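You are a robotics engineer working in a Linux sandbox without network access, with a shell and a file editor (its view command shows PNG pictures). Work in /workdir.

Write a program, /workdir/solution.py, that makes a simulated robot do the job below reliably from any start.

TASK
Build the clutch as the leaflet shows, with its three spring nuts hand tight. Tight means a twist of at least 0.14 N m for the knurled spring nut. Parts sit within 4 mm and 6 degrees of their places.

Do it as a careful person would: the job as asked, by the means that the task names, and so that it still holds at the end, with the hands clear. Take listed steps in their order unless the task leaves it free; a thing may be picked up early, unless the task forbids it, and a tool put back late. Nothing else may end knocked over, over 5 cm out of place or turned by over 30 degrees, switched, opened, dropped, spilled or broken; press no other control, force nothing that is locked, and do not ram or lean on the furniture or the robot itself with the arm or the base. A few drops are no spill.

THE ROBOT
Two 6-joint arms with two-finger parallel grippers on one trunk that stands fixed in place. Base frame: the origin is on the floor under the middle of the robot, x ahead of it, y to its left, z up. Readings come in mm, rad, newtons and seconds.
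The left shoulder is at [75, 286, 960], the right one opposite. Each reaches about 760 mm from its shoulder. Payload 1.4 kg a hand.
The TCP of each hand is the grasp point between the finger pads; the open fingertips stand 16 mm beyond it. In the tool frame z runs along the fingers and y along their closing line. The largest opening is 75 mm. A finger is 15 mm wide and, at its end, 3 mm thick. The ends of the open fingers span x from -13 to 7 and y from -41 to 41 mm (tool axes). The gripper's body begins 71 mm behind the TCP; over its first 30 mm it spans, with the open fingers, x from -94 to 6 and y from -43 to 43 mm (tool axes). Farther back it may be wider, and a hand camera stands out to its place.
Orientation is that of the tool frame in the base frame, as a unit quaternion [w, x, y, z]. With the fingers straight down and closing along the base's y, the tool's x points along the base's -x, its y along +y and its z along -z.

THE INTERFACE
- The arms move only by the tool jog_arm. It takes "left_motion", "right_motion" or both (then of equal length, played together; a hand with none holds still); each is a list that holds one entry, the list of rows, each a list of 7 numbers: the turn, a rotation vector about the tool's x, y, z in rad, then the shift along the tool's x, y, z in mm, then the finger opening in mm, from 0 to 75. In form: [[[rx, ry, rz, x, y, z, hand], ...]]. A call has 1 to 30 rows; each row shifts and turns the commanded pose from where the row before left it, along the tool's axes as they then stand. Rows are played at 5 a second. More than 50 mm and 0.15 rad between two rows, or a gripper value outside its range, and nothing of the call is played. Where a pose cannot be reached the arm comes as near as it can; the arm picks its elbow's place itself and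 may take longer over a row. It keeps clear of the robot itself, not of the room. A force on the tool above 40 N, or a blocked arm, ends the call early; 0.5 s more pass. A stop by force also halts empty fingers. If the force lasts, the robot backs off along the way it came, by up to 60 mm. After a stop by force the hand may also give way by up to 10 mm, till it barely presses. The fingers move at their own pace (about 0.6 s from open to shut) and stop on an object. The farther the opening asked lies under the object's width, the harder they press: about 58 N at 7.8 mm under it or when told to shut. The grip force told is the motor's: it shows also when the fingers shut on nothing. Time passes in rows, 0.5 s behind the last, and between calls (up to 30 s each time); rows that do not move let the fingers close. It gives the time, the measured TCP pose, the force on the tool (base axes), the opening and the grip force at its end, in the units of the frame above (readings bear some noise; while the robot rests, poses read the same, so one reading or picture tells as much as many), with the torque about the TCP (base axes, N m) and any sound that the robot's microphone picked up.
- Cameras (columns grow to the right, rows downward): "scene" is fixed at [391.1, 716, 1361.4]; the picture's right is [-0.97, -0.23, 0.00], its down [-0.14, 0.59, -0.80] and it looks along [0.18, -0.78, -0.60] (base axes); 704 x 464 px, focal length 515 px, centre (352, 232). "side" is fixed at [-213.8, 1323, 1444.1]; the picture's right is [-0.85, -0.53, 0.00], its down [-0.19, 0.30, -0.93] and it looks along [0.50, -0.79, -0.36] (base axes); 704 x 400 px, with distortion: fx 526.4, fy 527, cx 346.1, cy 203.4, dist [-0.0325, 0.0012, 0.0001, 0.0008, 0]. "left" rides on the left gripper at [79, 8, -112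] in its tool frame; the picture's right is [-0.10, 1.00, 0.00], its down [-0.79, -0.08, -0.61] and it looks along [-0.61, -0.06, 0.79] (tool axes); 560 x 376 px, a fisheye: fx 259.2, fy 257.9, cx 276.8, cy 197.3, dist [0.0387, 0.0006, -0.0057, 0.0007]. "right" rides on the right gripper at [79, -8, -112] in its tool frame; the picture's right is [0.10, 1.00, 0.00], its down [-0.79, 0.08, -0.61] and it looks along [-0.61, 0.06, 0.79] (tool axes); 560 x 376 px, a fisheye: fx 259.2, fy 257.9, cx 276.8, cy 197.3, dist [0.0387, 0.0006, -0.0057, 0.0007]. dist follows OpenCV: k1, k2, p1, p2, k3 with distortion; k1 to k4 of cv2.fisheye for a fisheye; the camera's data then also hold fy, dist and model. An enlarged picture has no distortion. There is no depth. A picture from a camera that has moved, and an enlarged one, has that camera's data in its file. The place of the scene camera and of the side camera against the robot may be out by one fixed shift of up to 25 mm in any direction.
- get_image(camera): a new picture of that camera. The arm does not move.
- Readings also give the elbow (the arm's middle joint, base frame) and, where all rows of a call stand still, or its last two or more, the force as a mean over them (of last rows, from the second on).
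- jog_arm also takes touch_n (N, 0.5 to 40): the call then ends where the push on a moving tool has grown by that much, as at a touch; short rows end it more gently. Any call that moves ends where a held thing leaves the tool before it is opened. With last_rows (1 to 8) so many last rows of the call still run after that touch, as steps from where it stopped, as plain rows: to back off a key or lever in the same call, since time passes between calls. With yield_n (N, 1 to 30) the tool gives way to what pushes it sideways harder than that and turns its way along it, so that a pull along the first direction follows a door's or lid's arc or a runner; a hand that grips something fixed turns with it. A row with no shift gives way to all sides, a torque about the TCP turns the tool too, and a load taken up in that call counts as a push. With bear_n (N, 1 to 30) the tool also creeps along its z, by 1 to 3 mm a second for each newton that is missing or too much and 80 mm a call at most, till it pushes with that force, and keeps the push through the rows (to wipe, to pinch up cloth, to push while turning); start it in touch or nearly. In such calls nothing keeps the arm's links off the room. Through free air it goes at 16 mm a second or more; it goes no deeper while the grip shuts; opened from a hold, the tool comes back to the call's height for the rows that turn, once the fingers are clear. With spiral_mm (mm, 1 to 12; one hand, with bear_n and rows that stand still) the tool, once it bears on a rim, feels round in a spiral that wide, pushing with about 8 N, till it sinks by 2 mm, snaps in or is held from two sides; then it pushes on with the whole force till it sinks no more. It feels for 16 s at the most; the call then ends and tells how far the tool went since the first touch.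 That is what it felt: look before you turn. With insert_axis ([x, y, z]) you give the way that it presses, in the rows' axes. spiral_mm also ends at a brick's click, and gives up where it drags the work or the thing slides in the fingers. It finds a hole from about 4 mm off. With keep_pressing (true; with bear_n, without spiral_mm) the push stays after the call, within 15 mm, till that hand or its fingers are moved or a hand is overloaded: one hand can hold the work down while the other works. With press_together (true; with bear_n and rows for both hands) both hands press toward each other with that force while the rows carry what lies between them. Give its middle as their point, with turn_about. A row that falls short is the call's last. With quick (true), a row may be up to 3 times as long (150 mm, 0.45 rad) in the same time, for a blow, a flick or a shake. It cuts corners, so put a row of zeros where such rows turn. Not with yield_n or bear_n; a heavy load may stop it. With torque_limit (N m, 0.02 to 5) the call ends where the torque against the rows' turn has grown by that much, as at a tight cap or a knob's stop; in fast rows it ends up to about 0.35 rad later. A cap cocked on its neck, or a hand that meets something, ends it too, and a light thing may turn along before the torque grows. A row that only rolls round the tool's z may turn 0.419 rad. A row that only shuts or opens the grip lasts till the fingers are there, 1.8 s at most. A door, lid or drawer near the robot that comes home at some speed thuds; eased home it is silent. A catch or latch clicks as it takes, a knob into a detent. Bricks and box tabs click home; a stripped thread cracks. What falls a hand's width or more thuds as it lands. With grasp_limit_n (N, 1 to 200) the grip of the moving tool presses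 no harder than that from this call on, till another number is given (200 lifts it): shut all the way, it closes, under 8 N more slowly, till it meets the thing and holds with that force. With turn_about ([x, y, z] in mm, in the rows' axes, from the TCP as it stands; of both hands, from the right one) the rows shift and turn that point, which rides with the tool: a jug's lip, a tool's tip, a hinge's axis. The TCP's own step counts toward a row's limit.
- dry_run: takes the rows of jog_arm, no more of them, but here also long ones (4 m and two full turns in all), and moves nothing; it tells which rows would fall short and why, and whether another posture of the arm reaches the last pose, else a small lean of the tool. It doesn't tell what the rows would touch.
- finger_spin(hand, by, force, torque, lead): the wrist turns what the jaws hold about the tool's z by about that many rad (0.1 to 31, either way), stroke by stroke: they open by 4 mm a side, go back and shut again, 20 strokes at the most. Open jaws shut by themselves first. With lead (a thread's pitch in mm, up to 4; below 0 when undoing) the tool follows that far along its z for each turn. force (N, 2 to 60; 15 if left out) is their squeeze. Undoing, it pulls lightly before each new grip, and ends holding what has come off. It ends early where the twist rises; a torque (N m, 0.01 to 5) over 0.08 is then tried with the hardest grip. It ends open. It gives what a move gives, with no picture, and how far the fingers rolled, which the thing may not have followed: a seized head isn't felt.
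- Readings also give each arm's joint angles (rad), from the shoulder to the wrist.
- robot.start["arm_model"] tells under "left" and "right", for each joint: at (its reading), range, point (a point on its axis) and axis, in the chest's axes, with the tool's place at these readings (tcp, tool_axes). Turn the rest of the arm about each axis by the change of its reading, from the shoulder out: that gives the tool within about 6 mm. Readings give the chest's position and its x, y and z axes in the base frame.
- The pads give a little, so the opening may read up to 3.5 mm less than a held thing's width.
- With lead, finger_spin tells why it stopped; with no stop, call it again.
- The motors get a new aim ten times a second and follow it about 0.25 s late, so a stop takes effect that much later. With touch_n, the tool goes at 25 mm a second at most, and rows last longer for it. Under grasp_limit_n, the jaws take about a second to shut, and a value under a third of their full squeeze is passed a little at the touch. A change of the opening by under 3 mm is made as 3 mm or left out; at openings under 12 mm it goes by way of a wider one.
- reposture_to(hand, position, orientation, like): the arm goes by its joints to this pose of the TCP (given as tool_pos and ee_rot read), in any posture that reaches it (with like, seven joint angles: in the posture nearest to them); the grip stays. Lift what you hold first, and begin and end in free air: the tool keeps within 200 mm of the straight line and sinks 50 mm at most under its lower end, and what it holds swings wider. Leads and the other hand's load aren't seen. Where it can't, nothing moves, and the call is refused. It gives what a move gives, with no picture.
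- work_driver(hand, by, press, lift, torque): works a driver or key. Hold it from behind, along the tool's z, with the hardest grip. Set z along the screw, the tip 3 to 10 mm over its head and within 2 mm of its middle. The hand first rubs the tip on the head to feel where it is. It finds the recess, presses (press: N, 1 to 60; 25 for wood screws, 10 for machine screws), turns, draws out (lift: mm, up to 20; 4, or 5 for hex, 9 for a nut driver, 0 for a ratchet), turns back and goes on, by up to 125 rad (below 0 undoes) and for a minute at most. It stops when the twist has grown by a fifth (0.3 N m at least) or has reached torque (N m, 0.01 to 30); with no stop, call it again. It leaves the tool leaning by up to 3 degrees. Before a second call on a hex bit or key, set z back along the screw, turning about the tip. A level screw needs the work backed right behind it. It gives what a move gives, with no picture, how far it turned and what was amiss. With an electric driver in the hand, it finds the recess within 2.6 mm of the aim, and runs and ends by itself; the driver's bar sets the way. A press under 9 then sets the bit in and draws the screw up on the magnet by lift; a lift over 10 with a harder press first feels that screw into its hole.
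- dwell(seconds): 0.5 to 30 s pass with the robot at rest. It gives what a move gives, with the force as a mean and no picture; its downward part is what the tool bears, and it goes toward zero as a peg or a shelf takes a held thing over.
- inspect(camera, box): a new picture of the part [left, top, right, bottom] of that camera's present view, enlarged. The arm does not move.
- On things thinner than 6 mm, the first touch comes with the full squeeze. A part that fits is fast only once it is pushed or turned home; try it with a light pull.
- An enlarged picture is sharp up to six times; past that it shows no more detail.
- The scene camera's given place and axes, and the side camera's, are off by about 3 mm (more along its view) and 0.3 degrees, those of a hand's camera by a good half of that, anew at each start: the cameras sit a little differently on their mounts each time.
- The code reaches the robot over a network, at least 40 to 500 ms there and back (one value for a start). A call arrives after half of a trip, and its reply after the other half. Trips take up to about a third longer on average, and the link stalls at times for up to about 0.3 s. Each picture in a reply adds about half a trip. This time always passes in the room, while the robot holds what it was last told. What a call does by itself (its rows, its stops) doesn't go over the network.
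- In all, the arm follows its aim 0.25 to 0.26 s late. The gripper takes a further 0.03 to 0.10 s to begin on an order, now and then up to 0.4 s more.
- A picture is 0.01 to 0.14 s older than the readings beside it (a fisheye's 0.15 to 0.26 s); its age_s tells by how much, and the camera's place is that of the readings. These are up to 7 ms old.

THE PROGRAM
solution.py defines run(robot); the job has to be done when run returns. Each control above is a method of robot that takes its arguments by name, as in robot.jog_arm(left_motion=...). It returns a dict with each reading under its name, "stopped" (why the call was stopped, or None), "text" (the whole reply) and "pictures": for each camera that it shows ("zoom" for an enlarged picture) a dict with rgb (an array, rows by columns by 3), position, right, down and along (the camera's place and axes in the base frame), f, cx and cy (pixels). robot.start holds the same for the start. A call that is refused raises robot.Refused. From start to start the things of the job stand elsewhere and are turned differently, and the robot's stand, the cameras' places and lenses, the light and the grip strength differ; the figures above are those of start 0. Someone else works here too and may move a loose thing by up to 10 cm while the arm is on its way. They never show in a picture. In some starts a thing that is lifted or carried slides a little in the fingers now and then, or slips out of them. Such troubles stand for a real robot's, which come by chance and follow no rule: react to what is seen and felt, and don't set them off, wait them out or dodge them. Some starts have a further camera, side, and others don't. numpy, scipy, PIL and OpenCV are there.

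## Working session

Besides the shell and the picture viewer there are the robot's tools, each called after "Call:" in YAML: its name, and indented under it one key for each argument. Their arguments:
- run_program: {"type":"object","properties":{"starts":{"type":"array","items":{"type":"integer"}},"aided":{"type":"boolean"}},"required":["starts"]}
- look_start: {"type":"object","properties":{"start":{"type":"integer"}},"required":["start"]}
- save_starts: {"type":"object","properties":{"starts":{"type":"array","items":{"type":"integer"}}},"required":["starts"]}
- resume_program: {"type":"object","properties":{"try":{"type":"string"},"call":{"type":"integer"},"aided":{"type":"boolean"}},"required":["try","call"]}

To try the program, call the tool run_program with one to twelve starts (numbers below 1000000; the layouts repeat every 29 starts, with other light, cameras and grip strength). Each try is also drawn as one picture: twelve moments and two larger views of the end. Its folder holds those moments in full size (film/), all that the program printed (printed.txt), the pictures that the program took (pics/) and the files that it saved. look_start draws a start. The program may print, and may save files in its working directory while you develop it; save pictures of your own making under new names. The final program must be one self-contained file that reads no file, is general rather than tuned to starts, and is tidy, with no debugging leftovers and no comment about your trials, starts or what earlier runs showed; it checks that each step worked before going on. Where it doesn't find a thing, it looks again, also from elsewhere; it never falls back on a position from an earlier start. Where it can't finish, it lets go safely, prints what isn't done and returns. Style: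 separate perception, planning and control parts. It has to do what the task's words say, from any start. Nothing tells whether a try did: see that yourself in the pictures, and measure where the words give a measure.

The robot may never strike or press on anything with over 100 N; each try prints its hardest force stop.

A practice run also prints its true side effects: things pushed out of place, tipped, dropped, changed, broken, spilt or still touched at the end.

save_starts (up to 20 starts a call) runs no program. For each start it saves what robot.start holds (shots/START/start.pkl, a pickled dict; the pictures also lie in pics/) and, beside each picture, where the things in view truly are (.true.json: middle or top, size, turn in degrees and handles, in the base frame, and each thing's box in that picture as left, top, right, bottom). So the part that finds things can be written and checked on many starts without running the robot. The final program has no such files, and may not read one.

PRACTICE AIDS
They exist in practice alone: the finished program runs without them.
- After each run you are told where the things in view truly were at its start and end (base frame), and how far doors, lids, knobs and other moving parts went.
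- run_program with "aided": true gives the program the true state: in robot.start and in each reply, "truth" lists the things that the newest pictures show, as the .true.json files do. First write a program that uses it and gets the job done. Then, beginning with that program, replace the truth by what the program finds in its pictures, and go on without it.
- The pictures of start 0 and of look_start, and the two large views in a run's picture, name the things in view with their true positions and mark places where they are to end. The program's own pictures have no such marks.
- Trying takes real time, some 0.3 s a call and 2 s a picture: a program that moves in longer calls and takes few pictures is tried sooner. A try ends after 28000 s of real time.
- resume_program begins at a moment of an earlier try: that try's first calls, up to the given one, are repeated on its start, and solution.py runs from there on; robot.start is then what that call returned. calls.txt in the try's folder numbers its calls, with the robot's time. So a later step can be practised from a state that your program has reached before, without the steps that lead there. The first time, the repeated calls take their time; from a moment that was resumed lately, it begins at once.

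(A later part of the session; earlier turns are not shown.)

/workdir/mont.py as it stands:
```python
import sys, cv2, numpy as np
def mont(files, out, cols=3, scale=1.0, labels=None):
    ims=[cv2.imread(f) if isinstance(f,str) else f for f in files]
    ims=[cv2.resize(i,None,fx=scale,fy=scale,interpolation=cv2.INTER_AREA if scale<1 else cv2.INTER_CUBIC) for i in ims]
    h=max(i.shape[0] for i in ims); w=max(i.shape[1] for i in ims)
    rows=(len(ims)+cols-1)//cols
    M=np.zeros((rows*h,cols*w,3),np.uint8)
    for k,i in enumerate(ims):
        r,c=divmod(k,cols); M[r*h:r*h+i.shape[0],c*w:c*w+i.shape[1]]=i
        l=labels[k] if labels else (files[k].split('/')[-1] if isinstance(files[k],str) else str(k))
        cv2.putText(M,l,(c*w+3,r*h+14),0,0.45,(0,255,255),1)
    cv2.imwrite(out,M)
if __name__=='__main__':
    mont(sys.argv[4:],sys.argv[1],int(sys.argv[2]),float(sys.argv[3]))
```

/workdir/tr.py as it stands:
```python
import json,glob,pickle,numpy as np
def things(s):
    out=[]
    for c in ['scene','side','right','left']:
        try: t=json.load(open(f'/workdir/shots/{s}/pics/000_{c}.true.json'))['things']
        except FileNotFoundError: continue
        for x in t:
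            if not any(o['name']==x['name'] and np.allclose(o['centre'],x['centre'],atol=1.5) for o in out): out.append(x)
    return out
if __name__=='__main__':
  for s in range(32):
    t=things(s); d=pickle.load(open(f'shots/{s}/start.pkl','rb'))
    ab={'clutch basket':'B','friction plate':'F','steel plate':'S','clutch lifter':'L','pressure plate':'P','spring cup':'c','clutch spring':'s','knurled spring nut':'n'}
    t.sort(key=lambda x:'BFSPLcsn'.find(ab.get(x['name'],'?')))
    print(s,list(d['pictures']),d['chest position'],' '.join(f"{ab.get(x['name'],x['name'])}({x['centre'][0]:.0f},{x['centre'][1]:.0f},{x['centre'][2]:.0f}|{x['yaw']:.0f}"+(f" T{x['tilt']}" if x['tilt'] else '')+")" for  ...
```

Call:
run_program:
  starts: [0]

```text
start 0: the program ran to its end; ended at 2 s after 10 calls; force stops 0; side effects: none; picture: runs/003_start0/film.png
truly, at the start (base frame, mm): clutch basket middle [604.0, -52.0, 786.0], turned -95.0 degrees; friction plate middle [504.0, 128.0, 760.0], turned -89.0 degrees; steel plate middle [501.0, 278.0, 759.0], turned -89.0 degrees; friction plate middle [651.0, 281.0, 760.0], turned -89.0 degrees; steel plate middle [654.0, 131.0, 759.0], turned -89.0 degrees; friction plate middle [670.0, -240.0, 760.0], turned -90.0 degrees; clutch lifter middle [564.0, -283.0, 759.0], turned -17.0 degrees; pressure plate middle [670.0, -390.0, 770.0], turned -90.0 degrees; spring cup middle [524.0, -173.0, 760.0], turned 66.0 degrees; clutch spring middle [456.0, -143.0, 748.0], turned 37.0 degrees; spring cup middle [534.0, -380.0, 760.0], turned -122.0 degrees; clutch spring middle [451.0, -310.0, 765.0], turned -150.0 degrees; spring cup middle [580.0, -326.0, 760.0], turned -173.0 degrees; clutch spring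 middle [486.0, -374.0, 765.0], turned -10.0 degrees; knurled spring nut middle [441.0, -275.0, 749.0], turned 91.0 degrees; knurled spring nut middle [583.0, -415.0, 755.0], turned -15.0 degrees
truly, at the end (base frame, mm): clutch basket middle [604.0, -52.0, 786.0], turned -95.0 degrees; friction plate middle [504.0, 128.0, 760.0], turned -89.0 degrees; steel plate middle [501.0, 278.0, 759.0], turned -89.0 degrees; friction plate middle [651.0, 281.0, 760.0], turned -89.0 degrees; steel plate middle [654.0, 131.0, 759.0], turned -89.0 degrees; friction plate middle [670.0, -240.0, 760.0], turned -90.0 degrees; clutch lifter middle [564.0, -283.0, 759.0], turned -17.0 degrees; pressure plate middle [670.0, -390.0, 770.0], turned -90.0 degrees; spring cup middle [524.0, -173.0, 760.0], turned 66.0 degrees; clutch spring middle [456.0, -143.0, 748.0], turned 37.0 degrees; spring cup middle [534.0, -380.0, 760.0], turned -122.0 degrees; clutch spring middle [451.0, -310.0, 765.0], turned -150.0 degrees; spring cup middle [580.0, -326.0, 760.0], turned -173.0 degrees; clutch spring middle [486.0, -374.0, 765.0], turned -10.0 degrees; knurled spring nut middle [441.0, -275.0, 749.0], turned 91.0 degrees; knurled spring nut middle [583.0, -415.0, 755.0], turned -15.0 degrees
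1992.4, 'cx': 1361.1, 'cy': 355.7, 'age_s': 0.105, 'rgb': (464, 704, 3)}
3.87 times; it has an f, cx and cy of its own
{'position': array([ 391.1,  716. , 1361.4]), 'right': array([-0.9737, -0.2279,  0.    ]), 'down': array([-0.1373,  0.5865, -0.7982]), 'along': array([ 0.1819, -0.7772, -0.6024]), 'f': 1992.4, 'cx': 1191.1, 'cy': 549.1, 'age_s': 0.104, 'rgb': (464, 704, 3)}
3.87 times; it has an f, cx and cy of its own
{'position': array([ 391.1,  716. , 1361.4]), 'right': array([-0.9737, -0.2279,  0.    ]), 'down': array([-0.1373,  0.5865, -0.7982]), 'along': array([ 0.1819, -0.7772, -0.6024]), 'f': 1992.4, 'cx': 959.1, 'cy': 626.4, 'age_s': 0.117, 'rgb': (464, 704, 3)}
3.87 times; it has an f, cx and cy of its own
{'position': array([ 391.1,  716. , 1361.4]), 'right': array([-0.9737, -0.2279,  0.    ]), 'down': array([-0.1373,  0.5865, -0.7982]), 'along': array([ 0.1819, -0.7772, -0.6024]), 'f': 1992.4, 'cx': 1229.7, 'cy': 162.4, 'age_s': 0.106, 'rgb': (464, 704, 3)}
3.87 times; it has an f, cx and cy of its own
{'position': array([ 391.1,  716. , 1361.4]), 'right': array([-0.9737, -0.2279,  0.    ]), 'down': array([-0.1373,  0.5865, -0.7982]), 'along': array([ 0.1819, -0.7772, -0.6024]), 'f': 1992.4, 'cx': 959.1, 'cy': 317.1, 'age_s': 0.105, 'rgb': (464, 704, 3)}
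4.64 times; it has an f, cx and cy of its own
{'position': array([ 391.1,  716. , 1361.4]), 'right': array([-0.9737, -0.2279,  0.    ]), 'down': array([-0.1373,  0.5865, -0.7982]), 'along': array([ 0.1819, -0.7772, -0.6024]), 'f': 2390.9, 'cx': 1335.7, 'cy': -37.1, 'age_s': 0.118, 'rgb': (464, 704, 3)}
4.64 times; it has an f, cx and cy of its own
{'position': array([ 391.1,  716. , 1361.4]), 'right': array([-0.9737, -0.2279,  0.    ]), 'down': array([-0.1373,  0.5865, -0.7982]), 'along': array([ 0.1819, -0.7772, -0.6024]), 'f': 2390.9, 'cx': 454.1, 'cy': 264.5, 'age_s': 0.107, 'rgb': (464, 704, 3)}
4.22 times; it has an f, cx and cy of its own
{'position': array([ 391.1,  716. , 1361.4]), 'right': array([-0.9737, -0.2279,  0.    ]), 'down': array([-0.1373,  0.5865, -0.7982]), 'along': array([ 0.1819, -0.7772, -0.6024]), 'f': 2173.5, 'cx': 297.2, 'cy': 472.4, 'age_s': 0.106, 'rgb': (464, 704, 3)}
2.58 times; it has an f, cx and cy of its own
{'position': array([ 391.1,  716. , 1361.4]), 'right': array([-0.9737, -0.2279,  0.    ]), 'down': array([-0.1373,  0.5865, -0.7982]), 'along': array([ 0.1819, -0.7772, -0.6024]), 'f': 1328.3, 'cx': 486.0, 'cy': -46.4, 'age_s': 0.129, 'rgb': (464, 704, 3)}
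```

```bash
cd /workdir; ls runs/003_start0 runs/003_start0/pics; cat runs/003_start0/calls.txt | head; python3 -c "
from mont import mont
import glob
f=sorted(glob.glob('runs/003_start0/pics/*zoom*.png'))
print(f)
mont(f[:6],'tmp/a.png',3,1.0)
mont(f[6:],'tmp/b.png',2,1.3)
"
```

```text
runs/003_start0:
calls.txt
film
film.png
pics
printed.txt
solution.py

runs/003_start0/pics:
000_left.json
000_left.png
000_right.json
000_right.png
000_scene.json
000_scene.png
000_side.json
000_side.png
001_zoom.json
001_zoom.png
002_zoom.json
002_zoom.png
003_zoom.json
003_zoom.png
004_zoom.json
004_zoom.png
005_zoom.json
005_zoom.png
006_zoom.json
006_zoom.png
007_zoom.json
007_zoom.png
008_zoom.json
008_zoom.png
009_zoom.json
009_zoom.png
010_zoom.json
010_zoom.png
1 0.1 s inspect
2 0.3 s inspect
3 0.5 s inspect
4 0.7 s inspect
5 0.9 s inspect
6 1.1 s inspect
7 1.2 s inspect
8 1.4 s inspect
9 1.6 s inspect
10 1.8 s inspect
['runs/003_start0/pics/001_zoom.png', 'runs/003_start0/pics/002_zoom.png', 'runs/003_start0/pics/003_zoom.png', 'runs/003_start0/pics/004_zoom.png', 'runs/003_start0/pics/005_zoom.png', 'runs/003_start0/pics/006_zoom.png', 'runs/003_start0/pics/007_zoom.png', 'runs/003_start0/pics/008_zoom.png', 'runs/003_start0/pics/009_zoom.png', 'runs/003_start0/pics/010_zoom.png']
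```

View /workdir/tmp/a.png

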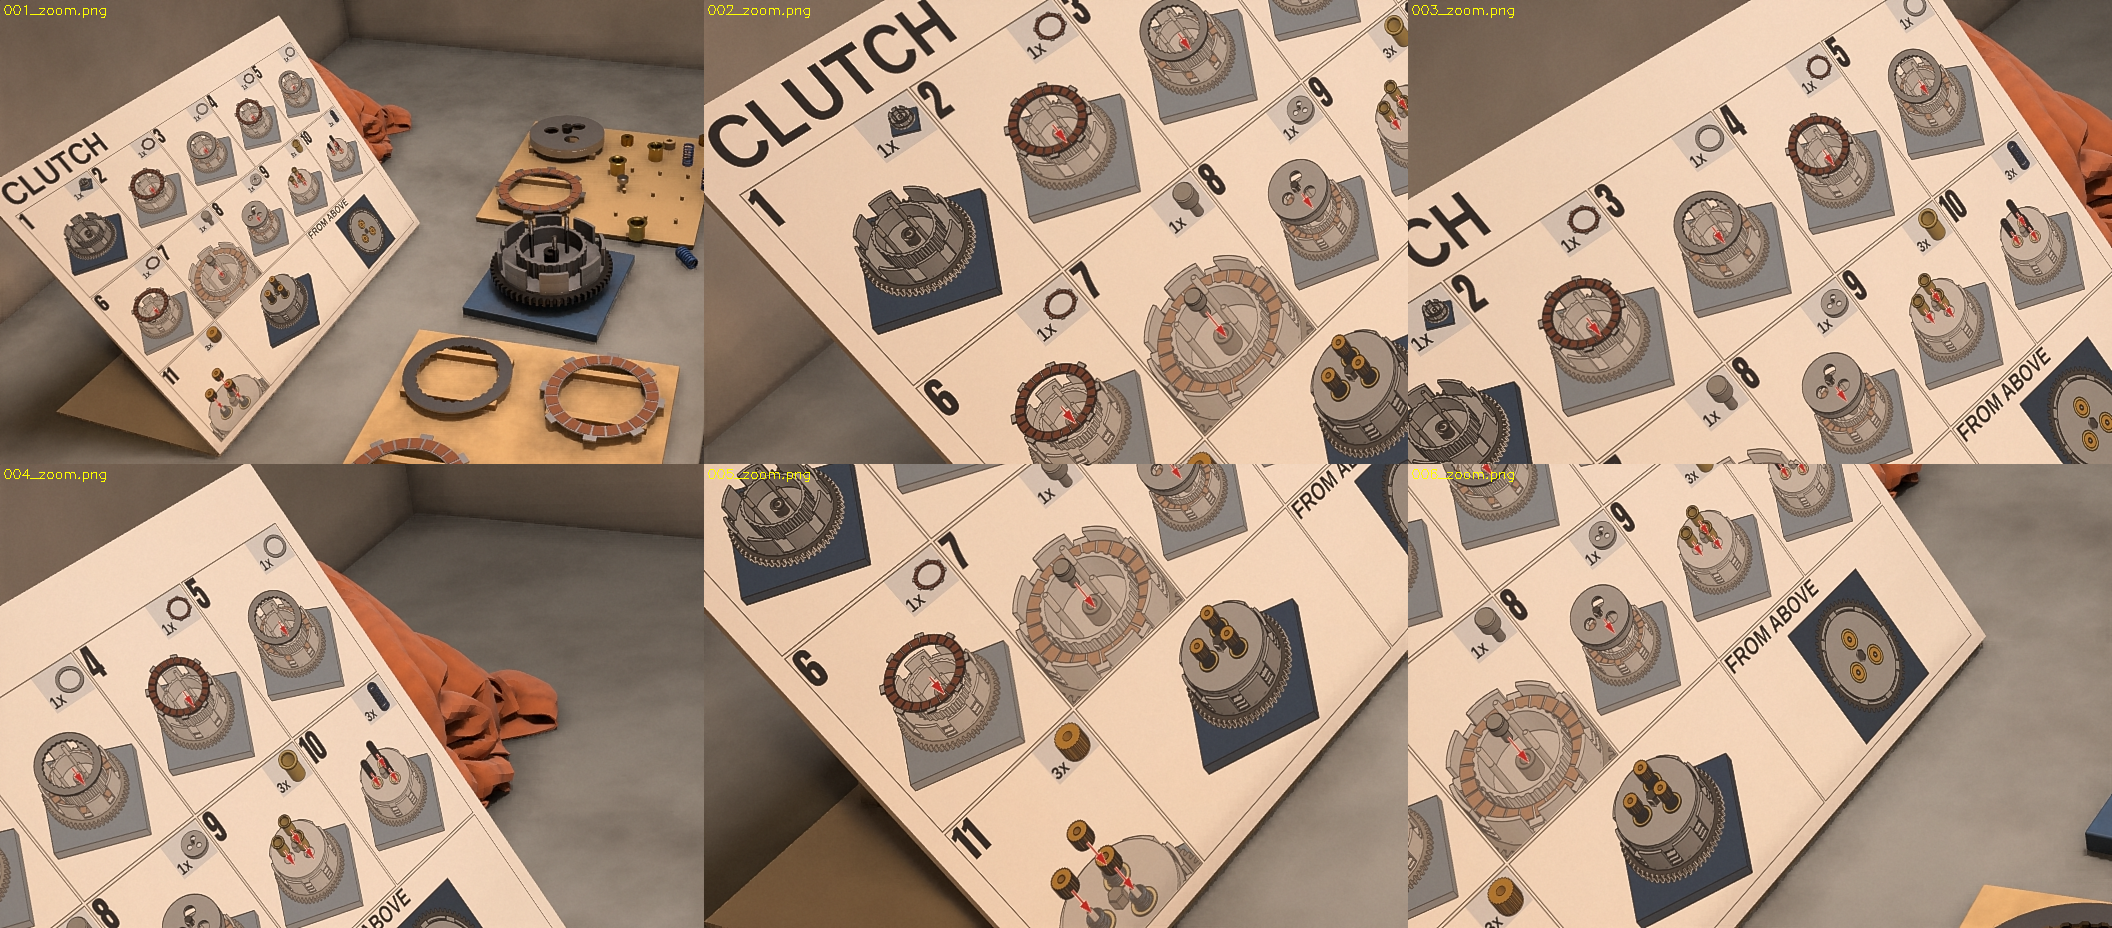

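View /workdir/tmp/b.png

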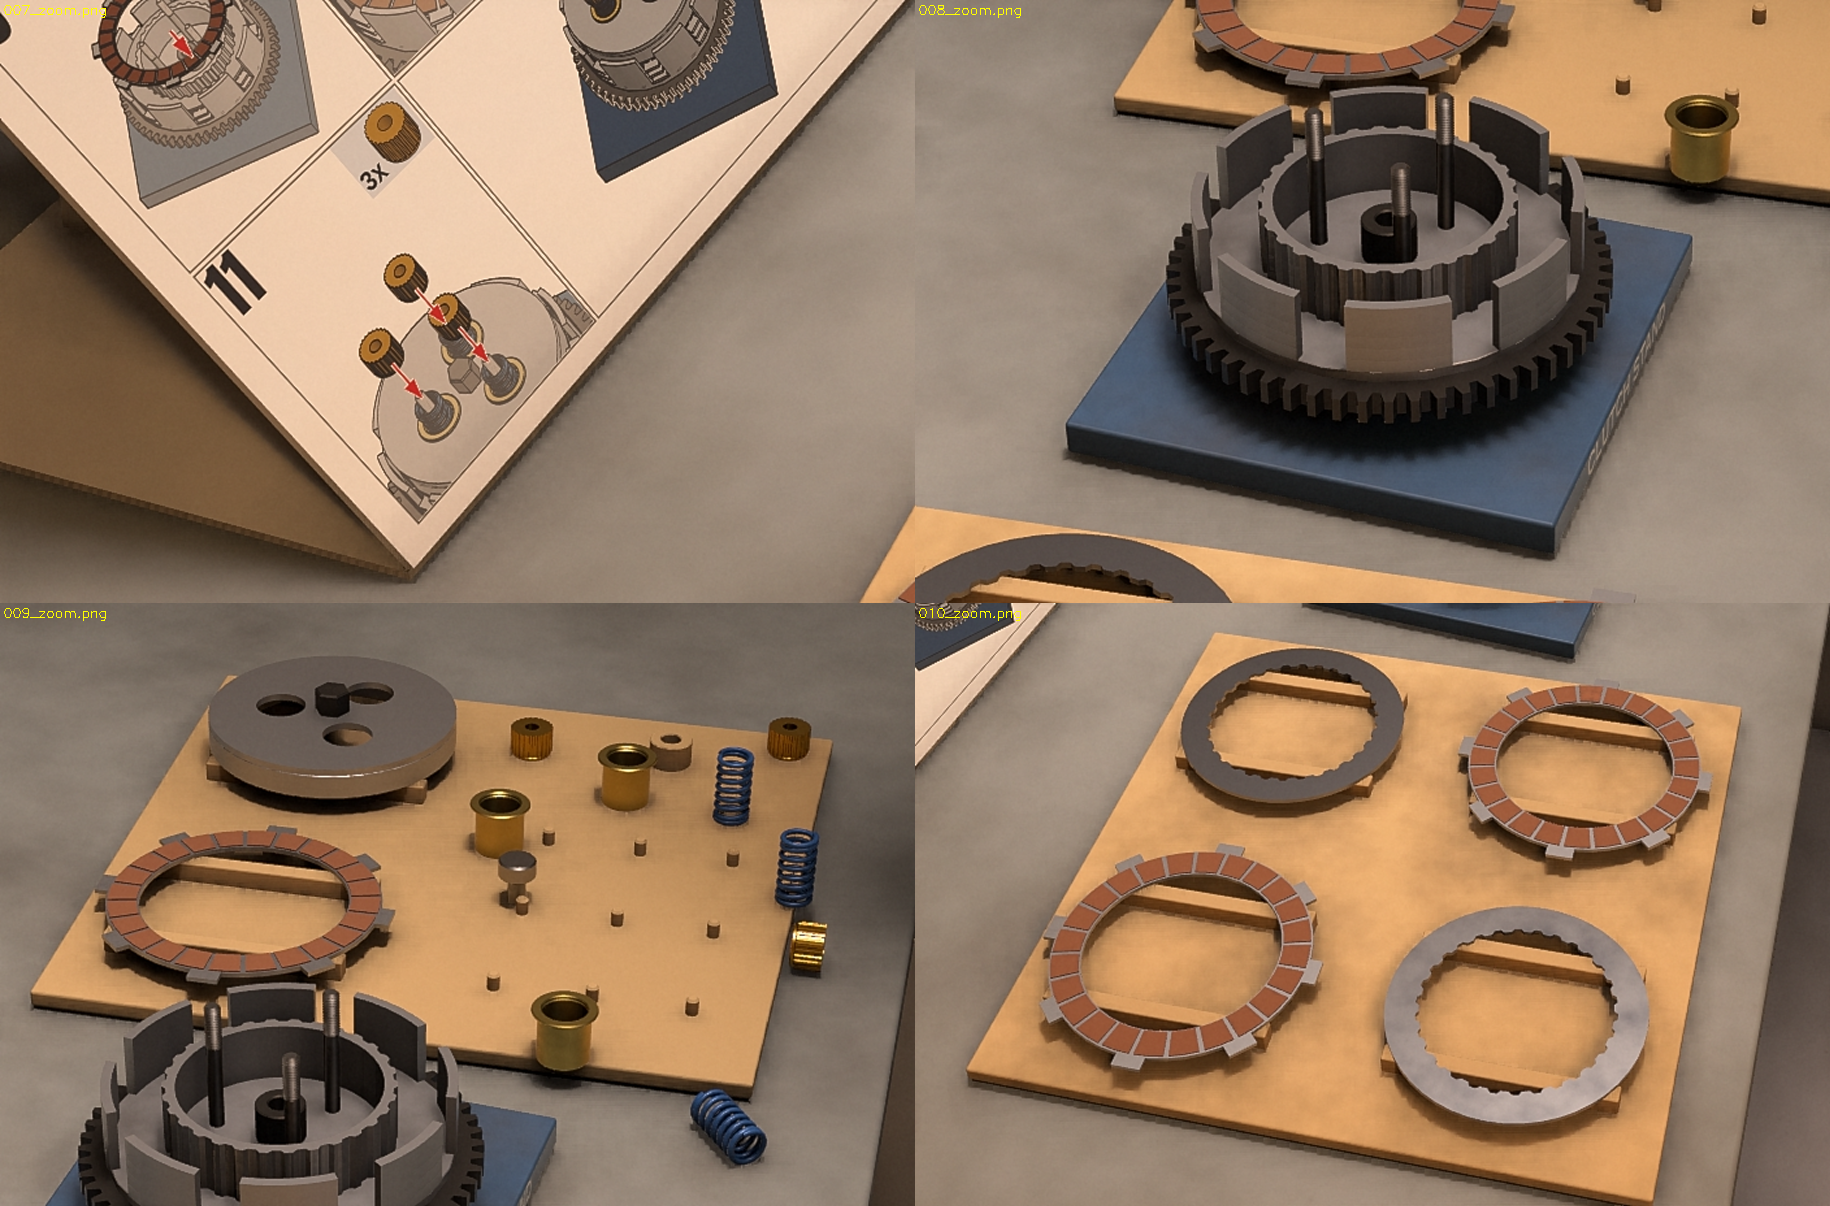

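```bash
cd /workdir; cat > solution.py <<'E'
import numpy as np, pickle
from scipy.spatial.transform import Rotation as Rot
np.set_printoptions(precision=2, suppress=True, linewidth=200)
def pose(r,h):
    q=r[h+'_ee_rot']; return np.array(r[h+'_tool_pos'],float), Rot.from_quat([q[1],q[2],q[3],q[0]]).as_matrix()
def down(yaw=0,pitch=0):
    return Rot.from_euler('z',yaw,degrees=True).as_matrix()@Rot.from_euler('y',pitch,degrees=True).as_matrix()@np.diag([-1.,1,-1])
def rows(p0,R0,p1,R1,g,step=30):
    rv=Rot.from_matrix(R0.T@R1).as_rotvec()
    n=int(max(1,np.ceil(np.linalg.norm(p1-p0)/step),np.ceil(np.linalg.norm(rv)/0.12)))
    out=[];R=R0
    for i in range(n):
        out.append(list(rv/n)+list(R.T@(p1-p0)/n)+[g]); R=R@Rot.from_rotvec(rv/n).as_matrix()
    return out
def run(robot):
    r=robot.start
    print(r.get('truth'))
    h='right'
    p,R=pose(r,h)
    def go(p1,R1,g=75):
        nonlocal p,R,r
        p1=np.array(p1,float)
        r=robot.jog_arm(**{h+'_motion':[rows(p,R,p1,R1,g)]})
        p,R=p1,R1
        pm,Rm=pose(r,h)
        print('cmd',p,'err',pm-p,np.degrees(Rot.from_matrix(Rm@R.T).as_rotvec()),r[h+'_wrist_force'],r['stopped'],r['clock'],list(r['pictures']) if 'pictures' in r else None)
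    go([560,-150,950],down())
    print(r['text']); print([k for k in r])
    go(p,R); go(p,R); go(p,R)
    for i in range(8): go(p+[1,0,0],R)
    for i in range(8): go(p+[0,1,0],R)
    for i in range(8): go(p+[0,0,-1],R)
    go([604,-52,880],down())
    x=robot.get_image(camera='right'); print(x['text'], list(x))
    x=robot.inspect(camera='right',box=[140,60,420,248]); print(x['text']); print({k:(v if k!='rgb' else v.shape) for k,v in x['pictures']['zoom'].items()})
    go([660,-52,880],down(0,25))
    x=robot.get_image(camera='right')
    x=robot.inspect(camera='right',box=[140,20,420,208])
    x=robot.get_image(camera='scene')
    print(x.get('truth'))
E
```

```text
(no output)
```

Call:
run_program:
  starts: [0]
  aided: true

```text
start 0: the program ran to its end; ended at 28 s after 35 calls; force stops 0; side effects: none; picture: runs/004_start0/film.png
truly, at the start (base frame, mm): clutch basket middle [604.0, -52.0, 786.0], turned -95.0 degrees; friction plate middle [504.0, 128.0, 760.0], turned -89.0 degrees; steel plate middle [501.0, 278.0, 759.0], turned -89.0 degrees; friction plate middle [651.0, 281.0, 760.0], turned -89.0 degrees; steel plate middle [654.0, 131.0, 759.0], turned -89.0 degrees; friction plate middle [670.0, -240.0, 760.0], turned -90.0 degrees; clutch lifter middle [564.0, -283.0, 759.0], turned -17.0 degrees; pressure plate middle [670.0, -390.0, 770.0], turned -90.0 degrees; spring cup middle [524.0, -173.0, 760.0], turned 66.0 degrees; clutch spring middle [456.0, -143.0, 748.0], turned 37.0 degrees; spring cup middle [534.0, -380.0, 760.0], turned -122.0 degrees; clutch spring middle [451.0, -310.0, 765.0], turned -150.0 degrees; spring cup middle [580.0, -326.0, 760.0], turned -173.0 degrees; clutch spring middle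 [486.0, -374.0, 765.0], turned -10.0 degrees; knurled spring nut middle [441.0, -275.0, 749.0], turned 91.0 degrees; knurled spring nut middle [583.0, -415.0, 755.0], turned -15.0 degrees
truly, at the end (base frame, mm): clutch basket middle [604.0, -52.0, 786.0], turned -95.0 degrees; friction plate middle [504.0, 128.0, 760.0], turned -89.0 degrees; steel plate middle [501.0, 278.0, 759.0], turned -89.0 degrees; friction plate middle [651.0, 281.0, 760.0], turned -89.0 degrees; steel plate middle [654.0, 131.0, 759.0], turned -89.0 degrees; friction plate middle [670.0, -240.0, 760.0], turned -90.0 degrees; clutch lifter middle [564.0, -283.0, 759.0], turned -17.0 degrees; pressure plate middle [670.0, -390.0, 770.0], turned -90.0 degrees; spring cup middle [524.0, -173.0, 760.0], turned 66.0 degrees; clutch spring middle [456.0, -143.0, 748.0], turned 37.0 degrees; spring cup middle [534.0, -380.0, 760.0], turned -122.0 degrees; clutch spring middle [451.0, -310.0, 765.0], turned -150.0 degrees; spring cup middle [580.0, -326.0, 760.0], turned -173.0 degrees; clutch spring middle [486.0, -374.0, 765.0], turned -10.0 degrees; knurled spring nut middle [441.0, -275.0, 749.0], turned 91.0 degrees; knurled spring nut middle [583.0, -415.0, 755.0], turned -15.0 degrees
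, -0.78]), 'f': 428.0, 'cx': 272.1, 'cy': 371.6, 'age_s': 0.179, 'rgb': (560, 560, 3)}
cmd [660. -52. 880.] err [-180.7  -70.6   31.7] [  0.43 -26.03  -0.21] [-1.2, 0.2, 0.3] None 27.2 []
[{'name': 'clutch basket', 'centre': [604.0, -52.0, 786.0], 'size': [160.0, 160.0, 92.0], 'yaw': -95.0, 'tilt': 0, 'foot_top_z': [740.0, 831.0]}, {'name': 'friction plate', 'centre': [504.0, 128.0, 760.0], 'size': [125.0, 125.0, 3.0], 'yaw': -89.0, 'tilt': 0, 'foot_top_z': [758.0, 761.0]}, {'name': 'steel plate', 'centre': [501.0, 278.0, 759.0], 'size': [112.0, 112.0, 2.0], 'yaw': -89.0, 'tilt': 0, 'foot_top_z': [758.0, 760.0]}, {'name': 'friction plate', 'centre': [651.0, 281.0, 760.0], 'size': [125.0, 125.0, 3.0], 'yaw': -89.0, 'tilt': 0, 'foot_top_z': [758.0, 761.0]}, {'name': 'steel plate', 'centre': [654.0, 131.0, 759.0], 'size': [112.0, 112.0, 2.0], 'yaw': -89.0, 'tilt': 0, 'foot_top_z': [758.0, 760.0]}, {'name': 'friction plate', 'centre': [670.0, -240.0, 760.0], 'size': [125.0, 125.0, 3.0], 'yaw': -90.0, 'tilt': 0, 'foot_top_z': [758.0, 761.0]}, {'name': 'clutch lifter', 'centre': [564.0, -283.0, 759.0], 'size': [16.0, 16.0, 20.0], 'yaw': -17.0, 'tilt': 0, 'foot_top_z': [749.0, 769.0]}, {'name': 'pressure plate', 'centre': [670.0, -390.0, 770.0], 'size': [112.0, 112.0, 25.0], 'yaw': -90.0, 'tilt': 0, 'foot_top_z': [758.0, 783.0]}, {'name': 'spring cup', 'centre': [524.0, -173.0, 760.0], 'size': [26.0, 25.0, 22.0], 'yaw': 66.0, 'tilt': 0, 'foot_top_z': [749.0, 771.0]}, {'name': 'clutch spring', 'centre': [456.0, -143.0, 748.0], 'size': [16.0, 16.0, 32.0], 'yaw': 37.0, 'tilt': 90, 'foot_top_z': [737.0, 758.0]}, {'name': 'spring cup', 'centre': [534.0, -380.0, 760.0], 'size': [26.0, 25.0, 22.0], 'yaw': -122.0, 'tilt': 0, 'foot_top_z': [749.0, 771.0]}, {'name': 'clutch spring', 'centre':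 [451.0, -310.0, 765.0], 'size': [16.0, 16.0, 32.0], 'yaw': -150.0, 'tilt': 0, 'foot_top_z': [749.0, 781.0]}, {'name': 'spring cup', 'centre': [580.0, -326.0, 760.0], 'size': [26.0, 25.0, 22.0], 'yaw': -173.0, 'tilt': 0, 'foot_top_z': [749.0, 771.0]}, {'name': 'clutch spring', 'centre': [486.0, -374.0, 765.0], 'size': [16.0, 16.0, 32.0], 'yaw': -10.0, 'tilt': 0, 'foot_top_z': [749.0, 781.0]}, {'name': 'knurled spring nut', 'centre': [441.0, -275.0, 749.0], 'size': [19.0, 18.0, 13.0], 'yaw': 91.0, 'tilt': 90, 'foot_top_z': [737.0, 761.0]}, {'name': 'knurled spring nut', 'centre': [583.0, -415.0, 755.0], 'size': [19.0, 18.0, 13.0], 'yaw': -15.0, 'tilt': 0, 'foot_top_z': [749.0, 762.0]}]
```

```bash
cd /workdir; cut -c1-420 runs/004_start0/printed.txt | grep -v "^\[{'name"; ls runs/004_start0/pics
```

```text
cmd [ 560. -150.  950.] err [-123.   -70.9   32.4] [ 0.57 -0.69 -0.11] [-1.7, -0.8, -1.5] None 1.8 []
clock: 1.8
left_tool_pos: [265.5, 65.3, 994.0]
left_ee_rot: [0.001, 0.0, 1.0, 0.0]
left_wrist_force: [-0.6, -0.4, 0.5]
left_wrist_torque: [0.0, -0.02, 0.01]
left_finger_gap: 74.9
left_grasp_force: 0.0
left_joint angles: [0.756, 0.271, 0.0, 1.461, 1.408, 1.573, 0.756]
left_elbow: [126.1, 238.1, 1214.1]
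right_tool_pos: [437.0, -220.9, 982.4]
right_ee_rot: [0.006, 0.001, 1.0, 0.005]
right_wrist_force: [-1.7, -0.8, -1.5]
right_wrist_torque: [-0.02, -0.02, 0.04]
right_finger_gap: 74.9
right_grasp_force: 0.1
right_joint angles: [0.183, 0.644, 0.0, 0.96, 1.524, 1.566, 0.185]
right_elbow: [235.2, -267.0, 1171.0]
right hand out of reach, approached as far as the arm can: row 6 (row 6: joint 4 at its end (1 is at the shoulder); short by 30.0 mm and 0.0 rad)
right joints allow a turn about the tool's z of: [1.92, -2.269]
chest position: [0.1, 0.1, 959.9]
chest axes: [[1.0, 0.0, 0.0], [0.0, 1.0, 0.0], [0.0, 0.0, 1.0]]
['stopped', 'text', 'clock', 'left_tool_pos', 'left_ee_rot', 'left_wrist_force', 'left_wrist_torque', 'left_finger_gap', 'left_grasp_force', 'left_joint angles', 'left_elbow', 'right_tool_pos', 'right_ee_rot', 'right_wrist_force', 'right_wrist_torque', 'right_finger_gap', 'right_grasp_force', 'right_joint angles', 'right_elbow', 'right hand out of reach, approached as far as the arm can', "right joints allow a turn a
cmd [ 560. -150.  950.] err [-123.   -71.    32.4] [ 0.57 -0.69 -0.11] [-1.8, -0.5, -1.6] None 2.6 []
cmd [ 560. -150.  950.] err [-123.   -71.    32.4] [ 0.57 -0.69 -0.11] [-2.0, 0.8, -0.4] None 3.5 []
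cmd [ 560. -150.  950.] err [-123.   -71.    32.4] [ 0.57 -0.69 -0.11] [-2.3, -1.2, -0.8] None 4.3 []
cmd [ 561. -150.  950.] err [-123.6  -70.9   32.4] [ 0.46 -0.57 -0.11] [-2.1, -1.2, -0.4] None 5.2 []
cmd [ 562. -150.  950.] err [-123.1  -71.1   32.4] [ 0.46 -0.57 -0.11] [-1.1, 0.0, -0.2] None 6.0 []
cmd [ 563. -150.  950.] err [-124.1  -71.1   32.5] [ 0.46 -0.57 -0.11] [-0.7, -0.8, -1.3] None 6.8 []
cmd [ 564. -150.  950.] err [-123.7  -70.9   31. ] [ 0.46 -0.57 -0.23] [-1.6, 0.4, -0.4] None 7.7 []
cmd [ 565. -150.  950.] err [-124.2  -71.9   29.9] [ 0.34 -0.57 -0.34] [-3.9, -0.7, -2.0] None 8.5 []
cmd [ 566. -150.  950.] err [-124.3  -71.    30.7] [ 0.46 -0.69 -0.23] [-1.9, -0.9, -0.8] None 9.3 []
cmd [ 567. -150.  950.] err [-125.3  -71.    30.7] [ 0.57 -0.8  -0.11] [-0.4, 0.4, -1.4] None 10.2 []
cmd [ 568. -150.  950.] err [-126.3  -71.    30.7] [ 0.57 -0.8  -0.11] [-1.2, -0.3, -0.7] None 11.0 []
cmd [ 568. -149.  950.] err [-125.7  -71.3   31.3] [ 0.57 -0.8  -0.11] [-2.0, 0.3, -1.2] None 11.8 []
cmd [ 568. -148.  950.] err [-125.5  -71.6   31. ] [ 0.57 -0.8  -0.11] [-1.7, -1.3, 0.0] None 12.7 []
cmd [ 568. -147.  950.] err [-125.9  -71.6   30.8] [ 0.57 -0.8  -0.11] [-1.3, -0.8, -0.7] None 13.5 []
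cmd [ 568. -146.  950.] err [-126.4  -71.6   30.7] [ 0.57 -0.8  -0.11] [-1.0, 0.1, -0.2] None 14.3 []
cmd [ 568. -145.  950.] err [-125.4  -71.2   31. ] [ 0.57 -0.8  -0.11] [-1.5, -0.2, 0.3] None 15.2 []
cmd [ 568. -144.  950.] err [-125.4  -71.    31.3] [ 0.57 -0.92 -0.11] [-1.7, -0.6, -0.5] None 16.0 []
cmd [ 568. -143.  950.] err [-125.5  -71.5   31.2] [ 0.57 -0.92 -0.11] [6.4, 1.7, 2.1] None 16.8 []
cmd [ 568. -142.  950.] err [-126.2  -72.2   30.5] [ 0.46 -0.69 -0.11] [-1.4, 0.0, -0.4] None 17.7 []
cmd [ 568. -142.  949.] err [-126.1  -71.1   30.8] [ 0.46 -0.57 -0.11] [-1.5, -0.4, -0.5] None 18.5 []
cmd [ 568. -142.  948.] err [-126.1  -71.2   31.8] [ 0.46 -0.57 -0.11] [-1.9, -0.6, -0.4] None 19.3 []
cmd [ 568. -142.  947.] err [-125.8  -70.8   32.3] [ 0.46 -0.8  -0.23] [6.8, 1.4, 1.8] None 20.3 []
cmd [ 568. -142.  946.] err [-125.8  -71.5   31.4] [ 0.46 -0.57 -0.34] [-4.7, -0.3, -2.3] None 21.1 []
cmd [ 568. -142.  945.] err [-126.   -71.8   30.7] [ 0.34 -0.46 -0.34] [-1.5, -0.2, 0.1] None 21.9 []
cmd [ 568. -142.  944.] err [-126.3  -71.1   30.3] [ 0.46 -0.34 -0.23] [-3.3, -1.0, -2.0] None 22.9 []
cmd [ 568. -142.  943.] err [-125.8  -71.    30.2] [ 0.34 -0.46 -0.23] [0.6, -0.3, 0.7] None 23.7 []
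cmd [ 568. -142.  942.] err [-125.8  -71.    31.1] [ 0.34 -0.46 -0.23] [1.2, -0.2, 0.1] None 24.5 []
cmd [604. -52. 880.] err [-124.5  -70.7   31.6] [ 0.34 -1.03 -0.23] [0.2, 0.1, 0.9] None 26.0 []
taken ['stopped', 'text', 'taken', 'truth', 'pictures']
1.65 times; it has an f, cx and cy of its own
{'position': array([ 397.8, -130.5, 1022.3]), 'right': array([-0.1 ,  1.  ,  0.01]), 'down': array([0.78, 0.07, 0.63]), 'along': array([ 0.62,  0.07, -0.78]), 'f': 428.0, 'cx': 272.1, 'cy': 371.6, 'age_s': 0.179, 'rgb': (560, 560, 3)}
cmd [660. -52. 880.] err [-180.7  -70.6   31.7] [  0.43 -26.03  -0.21] [-1.2, 0.2, 0.3] None 27.2 []
000_left.json
000_left.png
000_right.json
000_right.png
000_scene.json
000_scene.png
000_side.json
000_side.png
034_right.json
034_right.png
035_zoom.json
035_zoom.png
038_right.json
038_right.png
039_zoom.json
039_zoom.png
040_scene.json
040_scene.png
```

```bash
cd /workdir; cat > kin.py <<'E'
import numpy as np, pickle
from scipy.spatial.transform import Rotation as Rot
IDX=[0,1,3,4,5,6]
class Kin:
    def __init__(s,m,chest=np.array([0,0,960.])):
        s.at=np.array(m['at'])[IDX]; s.rng=np.array(m['range'])[IDX]
        s.pt=np.array(m['point'])[IDX]+chest; s.ax=np.array(m['axis'])[IDX]; s.ax/=np.linalg.norm(s.ax,axis=1)[:,None]
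        s.tcp=np.array(m['tcp'])+chest; s.R0=Rot.from_matrix(np.array(m['tool_axes']).T).as_matrix()
    def fk(s,q,jac=False):
        R=np.eye(3);t=np.zeros(3);A=[];P=[]
        for i in range(6):
            A.append(R@s.ax[i]);P.append(R@s.pt[i]+t)
            r=Rot.from_rotvec(s.ax[i]*(q[i]-s.at[i])).as_matrix()
            t=t+R@(s.pt[i]-r@s.pt[i]);R=R@r
        p=R@s.tcp+t
        if not jac: return p,R@s.R0
        A=np.array(A);P=np.array(P)
        return p,R@s.R0,np.vstack([np.cross(A,p-P).T,A.T])
    def ik(s,p,R,q=None,it=60):
        q=s.at.copy() if q is None else q.copy()
        for _ in range(it):
            pp,RR,J=s.fk(q,True)
            e=np.r_[p-pp,200*Rot.from_matrix(R@RR.T).as_rotvec()];J=J.copy();J[3:]*=200
            if np.linalg.norm(e)<1e-3:break
            d=np.linalg.solve(J.T@J+1*np.eye(6),J.T@e); d*=min(1,0.4/np.abs(d).max())
            q+=d
        return q,np.linalg.norm(e),np.min(np.minimum(q-s.rng[:,0],s.rng[:,1]-q))
def down(yaw=0,pitch=0):
    return Rot.from_euler('z',yaw,degrees=True).as_matrix()@Rot.from_euler('y',pitch,degrees=True).as_matrix()@np.diag([-1.,1,-1])
if __name__=='__main__':
    d=pickle.load(open('shots/0/start.pkl','rb'))
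    np.set_printoptions(precision=3,suppress=True,linewidth=200)
    k=Kin(d['arm_model']['right'])
    print(k.fk(np.array([0.183, 0.644, 0.96, 1.524, 1.566, 0.185])))
    print('max z for vertical tool, yaw along radial; r = distance from j1 axis')
    for yaw in (0,45,90,115):
      print('yaw',yaw)
      for r in range(300,741,40):
        zs=[];q=None
        for z in range(740,1050,5):
            q,e,m=k.ik(np.array([60+r,-300,z]),down(yaw),q)
            if e<0.1 and m>0: zs.append(z)
            if e>0.1:q=None
        print(r,(min(zs),max(zs)) if zs else None,end='; ')
      print()
E
python3 kin.py
```

```text
(array([ 437.36 , -221.136,  982.144]), array([[-1.   ,  0.002,  0.012],
       [ 0.002,  1.   ,  0.007],
       [-0.012,  0.007, -1.   ]]))
max z for vertical tool, yaw along radial; r = distance from j1 axis
yaw 0
300 (740, 1020); 340 (740, 1005); 380 (740, 980); 420 (740, 945); 460 (740, 885); 500 None; 540 None; 580 None; 620 None; 660 None; 700 None; 740 None; 
yaw 45
300 (740, 1025); 340 (740, 1010); 380 (740, 990); 420 (740, 955); 460 (740, 905); 500 (740, 785); 540 None; 580 None; 620 None; 660 None; 700 None; 740 None; 
yaw 90
300 (740, 1030); 340 (740, 1020); 380 (740, 1005); 420 (740, 980); 460 (740, 945); 500 (740, 890); 540 None; 580 None; 620 None; 660 None; 700 None; 740 None; 
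yaw 115
300 (740, 1030); 340 (740, 1025); 380 (740, 1015); 420 (740, 995); 460 (740, 965); 500 (740, 920); 540 (740, 835); 580 None; 620 None; 660 None; 700 None; 740 None; 
```

```bash
cd /workdir
cat > solution.py <<'E'
import numpy as np, pickle
from scipy.spatial.transform import Rotation as Rot
np.set_printoptions(precision=2, suppress=True, linewidth=200)
def pose(r,h):
    q=r[h+'_ee_rot']; return np.array(r[h+'_tool_pos'],float), Rot.from_quat([q[1],q[2],q[3],q[0]]).as_matrix()
def down(yaw=0,pitch=0,roll=0):
    return Rot.from_euler('z',yaw,degrees=True).as_matrix()@Rot.from_euler('y',-pitch,degrees=True).as_matrix()@Rot.from_euler('z',roll,degrees=True).as_matrix()@np.diag([-1.,1,-1])
def rows(p0,R0,p1,R1,g,step=30):
    rv=Rot.from_matrix(R0.T@R1).as_rotvec()
    n=int(max(1,np.ceil(np.linalg.norm(p1-p0)/step),np.ceil(np.linalg.norm(rv)/0.12)))
    out=[];R=R0
    for i in range(n):
        out.append(list(rv/n)+list(R.T@(p1-p0)/n)+[g]); R=R@Rot.from_rotvec(rv/n).as_matrix()
    return out
def proj(p,P):
    d=np.array(P)-p['position']; x,y,z=d@p['right'],d@p['down'],d@p['along']
    if p.get('model')=='fisheye':
        r=np.hypot(x,y); t=np.arctan2(r,z); return p['cx']+p['f']*t*x/r,p['cy']+p['f']*t*y/r
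    return p['cx']+p['f']*x/z,p['cy']+p['f']*y/z
def run(robot):
    r=robot.start
    h='right'
    p,R=pose(r,h)
    def go(p1,R1,g=75):
        nonlocal p,R,r
        p1=np.array(p1,float)
        r=robot.jog_arm(**{h+'_motion':[rows(p,R,p1,R1,g)]})
        p,R=p1,R1
        pm,Rm=pose(r,h)
        print('cmd',p,'err',pm-p,np.degrees(Rot.from_matrix(Rm@R.T).as_rotvec()),r[h+'_wrist_force'],r['stopped'],r['clock'],[k for k in r if 'reach' in k])
    def zoom(cam,P,w):
        pic=robot.get_image(camera=cam)['pictures'][cam]
        u,v=proj(pic,P)
        x=robot.inspect(camera=cam,box=[int(u-w),int(v-w*.66),int(u+w),int(v+w*.66)]); print(x['text'])
    go([500,-30,900],down(30,15))
    go(p,R);go(p,R)
    zoom('scene',p+[0,0,50],80)
    zoom('side',p+[0,0,50],60)
    zoom('right',[604,-52,790],110)
    zoom('right',[604,-52,790],46)
    go([500,-30,900],down(30,15,60),20)
    zoom('scene',p+[0,0,50],80)
    go([500,-30,900],down(30,15,-60),20)
    zoom('scene',p+[0,0,50],80)
    go([560,-100,880],down(25,25),75)
    zoom('right',[604,-52,800],140)
    for i in range(8): go(p+[1,0,0],R)
    for i in range(8): go(p+[0,1,0],R)
    for i in range(8): go(p+[0,0,-1],R)
    for i in range(8): go(p+[0,0,1],R)
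E
```

```text
(no output)
```

Call:
run_program:
  starts: [0]

```text
start 0: the program ran to its end; ended at 44 s after 52 calls; force stops 0; side effects: none; picture: runs/005_start0/film.png
truly, at the start (base frame, mm): clutch basket middle [604.0, -52.0, 786.0], turned -95.0 degrees; friction plate middle [504.0, 128.0, 760.0], turned -89.0 degrees; steel plate middle [501.0, 278.0, 759.0], turned -89.0 degrees; friction plate middle [651.0, 281.0, 760.0], turned -89.0 degrees; steel plate middle [654.0, 131.0, 759.0], turned -89.0 degrees; friction plate middle [670.0, -240.0, 760.0], turned -90.0 degrees; clutch lifter middle [564.0, -283.0, 759.0], turned -17.0 degrees; pressure plate middle [670.0, -390.0, 770.0], turned -90.0 degrees; spring cup middle [524.0, -173.0, 760.0], turned 66.0 degrees; clutch spring middle [456.0, -143.0, 748.0], turned 37.0 degrees; spring cup middle [534.0, -380.0, 760.0], turned -122.0 degrees; clutch spring middle [451.0, -310.0, 765.0], turned -150.0 degrees; spring cup middle [580.0, -326.0, 760.0], turned -173.0 degrees; clutch spring middle [486.0, -374.0, 765.0], turned -10.0 degrees; knurled spring nut middle [441.0, -275.0, 749.0], turned 91.0 degrees; knurled spring nut middle [583.0, -415.0, 755.0], turned -15.0 degrees
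truly, at the end (base frame, mm): clutch basket middle [604.0, -52.0, 786.0], turned -95.0 degrees; friction plate middle [504.0, 128.0, 760.0], turned -89.0 degrees; steel plate middle [501.0, 278.0, 759.0], turned -89.0 degrees; friction plate middle [651.0, 281.0, 760.0], turned -89.0 degrees; steel plate middle [654.0, 131.0, 759.0], turned -89.0 degrees; friction plate middle [670.0, -240.0, 760.0], turned -90.0 degrees; clutch lifter middle [564.0, -283.0, 759.0], turned -17.0 degrees; pressure plate middle [670.0, -390.0, 770.0], turned -90.0 degrees; spring cup middle [524.0, -173.0, 760.0], turned 66.0 degrees; clutch spring middle [456.0, -143.0, 748.0], turned 37.0 degrees; spring cup middle [534.0, -380.0, 760.0], turned -122.0 degrees; clutch spring middle [451.0, -310.0, 765.0], turned -150.0 degrees; spring cup middle [580.0, -326.0, 760.0], turned -173.0 degrees; clutch spring middle [486.0, -374.0, 765.0], turned -10.0 degrees; knurled spring nut middle [441.0, -275.0, 749.0], turned 91.0 degrees; knurled spring nut middle [583.0, -415.0, 755.0], turned -15.0 degrees
[ 566. -100.  880.] err [0.1 1.7 1.1] [ 0.14 -0.53 -0.03] [-5.7, -2.0, -0.1] None 21.6 []
cmd [ 567. -100.  880.] err [-0.4  0.4  1.5] [ 0.14 -0.53 -0.03] [-7.7, -3.0, -1.0] None 22.5 []
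cmd [ 568. -100.  880.] err [0.3 0.9 1.9] [ 0.14 -0.53 -0.03] [-3.9, -1.3, -0.1] None 23.3 []
cmd [568. -99. 880.] err [0.2 0.3 2.2] [ 0.14 -0.53 -0.03] [-1.3, 0.0, -0.3] None 24.1 []
cmd [568. -98. 880.] err [0.4 0.4 1.8] [ 0.12 -0.54  0.08] [-1.9, -0.9, -0.5] None 25.0 []
cmd [568. -97. 880.] err [ 0.4 -0.7  1.9] [ 0.12 -0.54  0.08] [-1.7, -1.9, -0.4] None 25.8 []
cmd [568. -96. 880.] err [0.5 0.  2.8] [ 0.2  -0.52  0.22] [6.0, 2.6, 1.1] None 26.9 []
cmd [568. -95. 880.] err [ 0.4 -0.9  2.3] [ 0.12 -0.54  0.08] [-0.3, -0.9, -0.3] None 27.7 []
cmd [568. -94. 880.] err [ 0.5 -1.   1.5] [ 0.2  -0.41  0.11] [-1.9, -1.9, 0.3] None 28.5 []
cmd [568. -93. 880.] err [ 1.  -1.4  1.5] [ 0.2  -0.41  0.11] [-3.6, -1.5, -1.0] None 29.4 []
cmd [568. -92. 880.] err [ 1.4 -0.2  2.2] [ 0.23 -0.52  0.11] [4.5, 1.5, 0.5] None 30.2 []
cmd [568. -92. 879.] err [ 1.4 -0.4  2.9] [ 0.31 -0.38  0.14] [0.6, -0.4, -0.6] None 31.0 []
cmd [568. -92. 878.] err [ 1.3 -0.7  2.9] [ 0.31 -0.38  0.14] [1.1, 0.7, 0.7] None 31.9 []
cmd [568. -92. 877.] err [ 0.4 -0.5  2.2] [ 0.16 -0.19  0.12] [0.5, 0.0, -0.2] None 32.7 []
cmd [568. -92. 876.] err [-0.1 -1.1  0.7] [ 0.15 -0.16  0.1 ] [3.9, 3.1, 0.9] None 33.5 []
cmd [568. -92. 875.] err [ 0.  -0.8  1.3] [ 0.15 -0.16  0.1 ] [-1.7, -0.8, -0.5] None 34.4 []
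cmd [568. -92. 874.] err [ 0.4 -1.6  1.3] [ 0.18 -0.16 -0.01] [-4.5, -1.8, -1.0] None 35.2 []
cmd [568. -92. 873.] err [ 0.5 -0.8  2.1] [ 0.16 -0.19  0.12] [-1.3, 0.6, 0.6] None 36.0 []
cmd [568. -92. 872.] err [ 0.5 -0.9  3.2] [ 0.16 -0.19  0.12] [-1.0, 0.4, -0.3] None 36.9 []
cmd [568. -92. 873.] err [ 0.5 -0.9  2.2] [ 0.16 -0.19  0.12] [-1.2, -1.1, -0.4] None 37.7 []
cmd [568. -92. 874.] err [ 0.9 -0.6  2. ] [ 0.29 -0.27  0.14] [-4.4, -1.7, -1.7] None 38.5 []
cmd [568. -92. 875.] err [ 1.  -0.4  2.2] [ 0.23 -0.52  0.11] [5.9, 2.1, 1.0] None 39.6 []
cmd [568. -92. 876.] err [ 0.8 -0.7  0.7] [ 0.29 -0.27  0.14] [-0.3, -0.5, -1.2] None 40.4 []
cmd [568. -92. 877.] err [ 0.5 -0.8 -0.3] [ 0.18 -0.3   0.12] [-0.7, -0.4, 0.0] None 41.2 []
cmd [568. -92. 878.] err [ 0.8 -0.5  0.7] [ 0.18 -0.3   0.12] [-1.4, -0.6, -0.4] None 42.1 []
cmd [568. -92. 879.] err [ 0.8 -0.4 -0.1] [ 0.29 -0.27  0.14] [0.8, -0.3, 0.4] None 42.9 []
cmd [568. -92. 880.] err [ 0.  -1.  -1.5] [ 0.15 -0.16  0.1 ] [0.1, 0.3, -1.8] None 43.8 []
```

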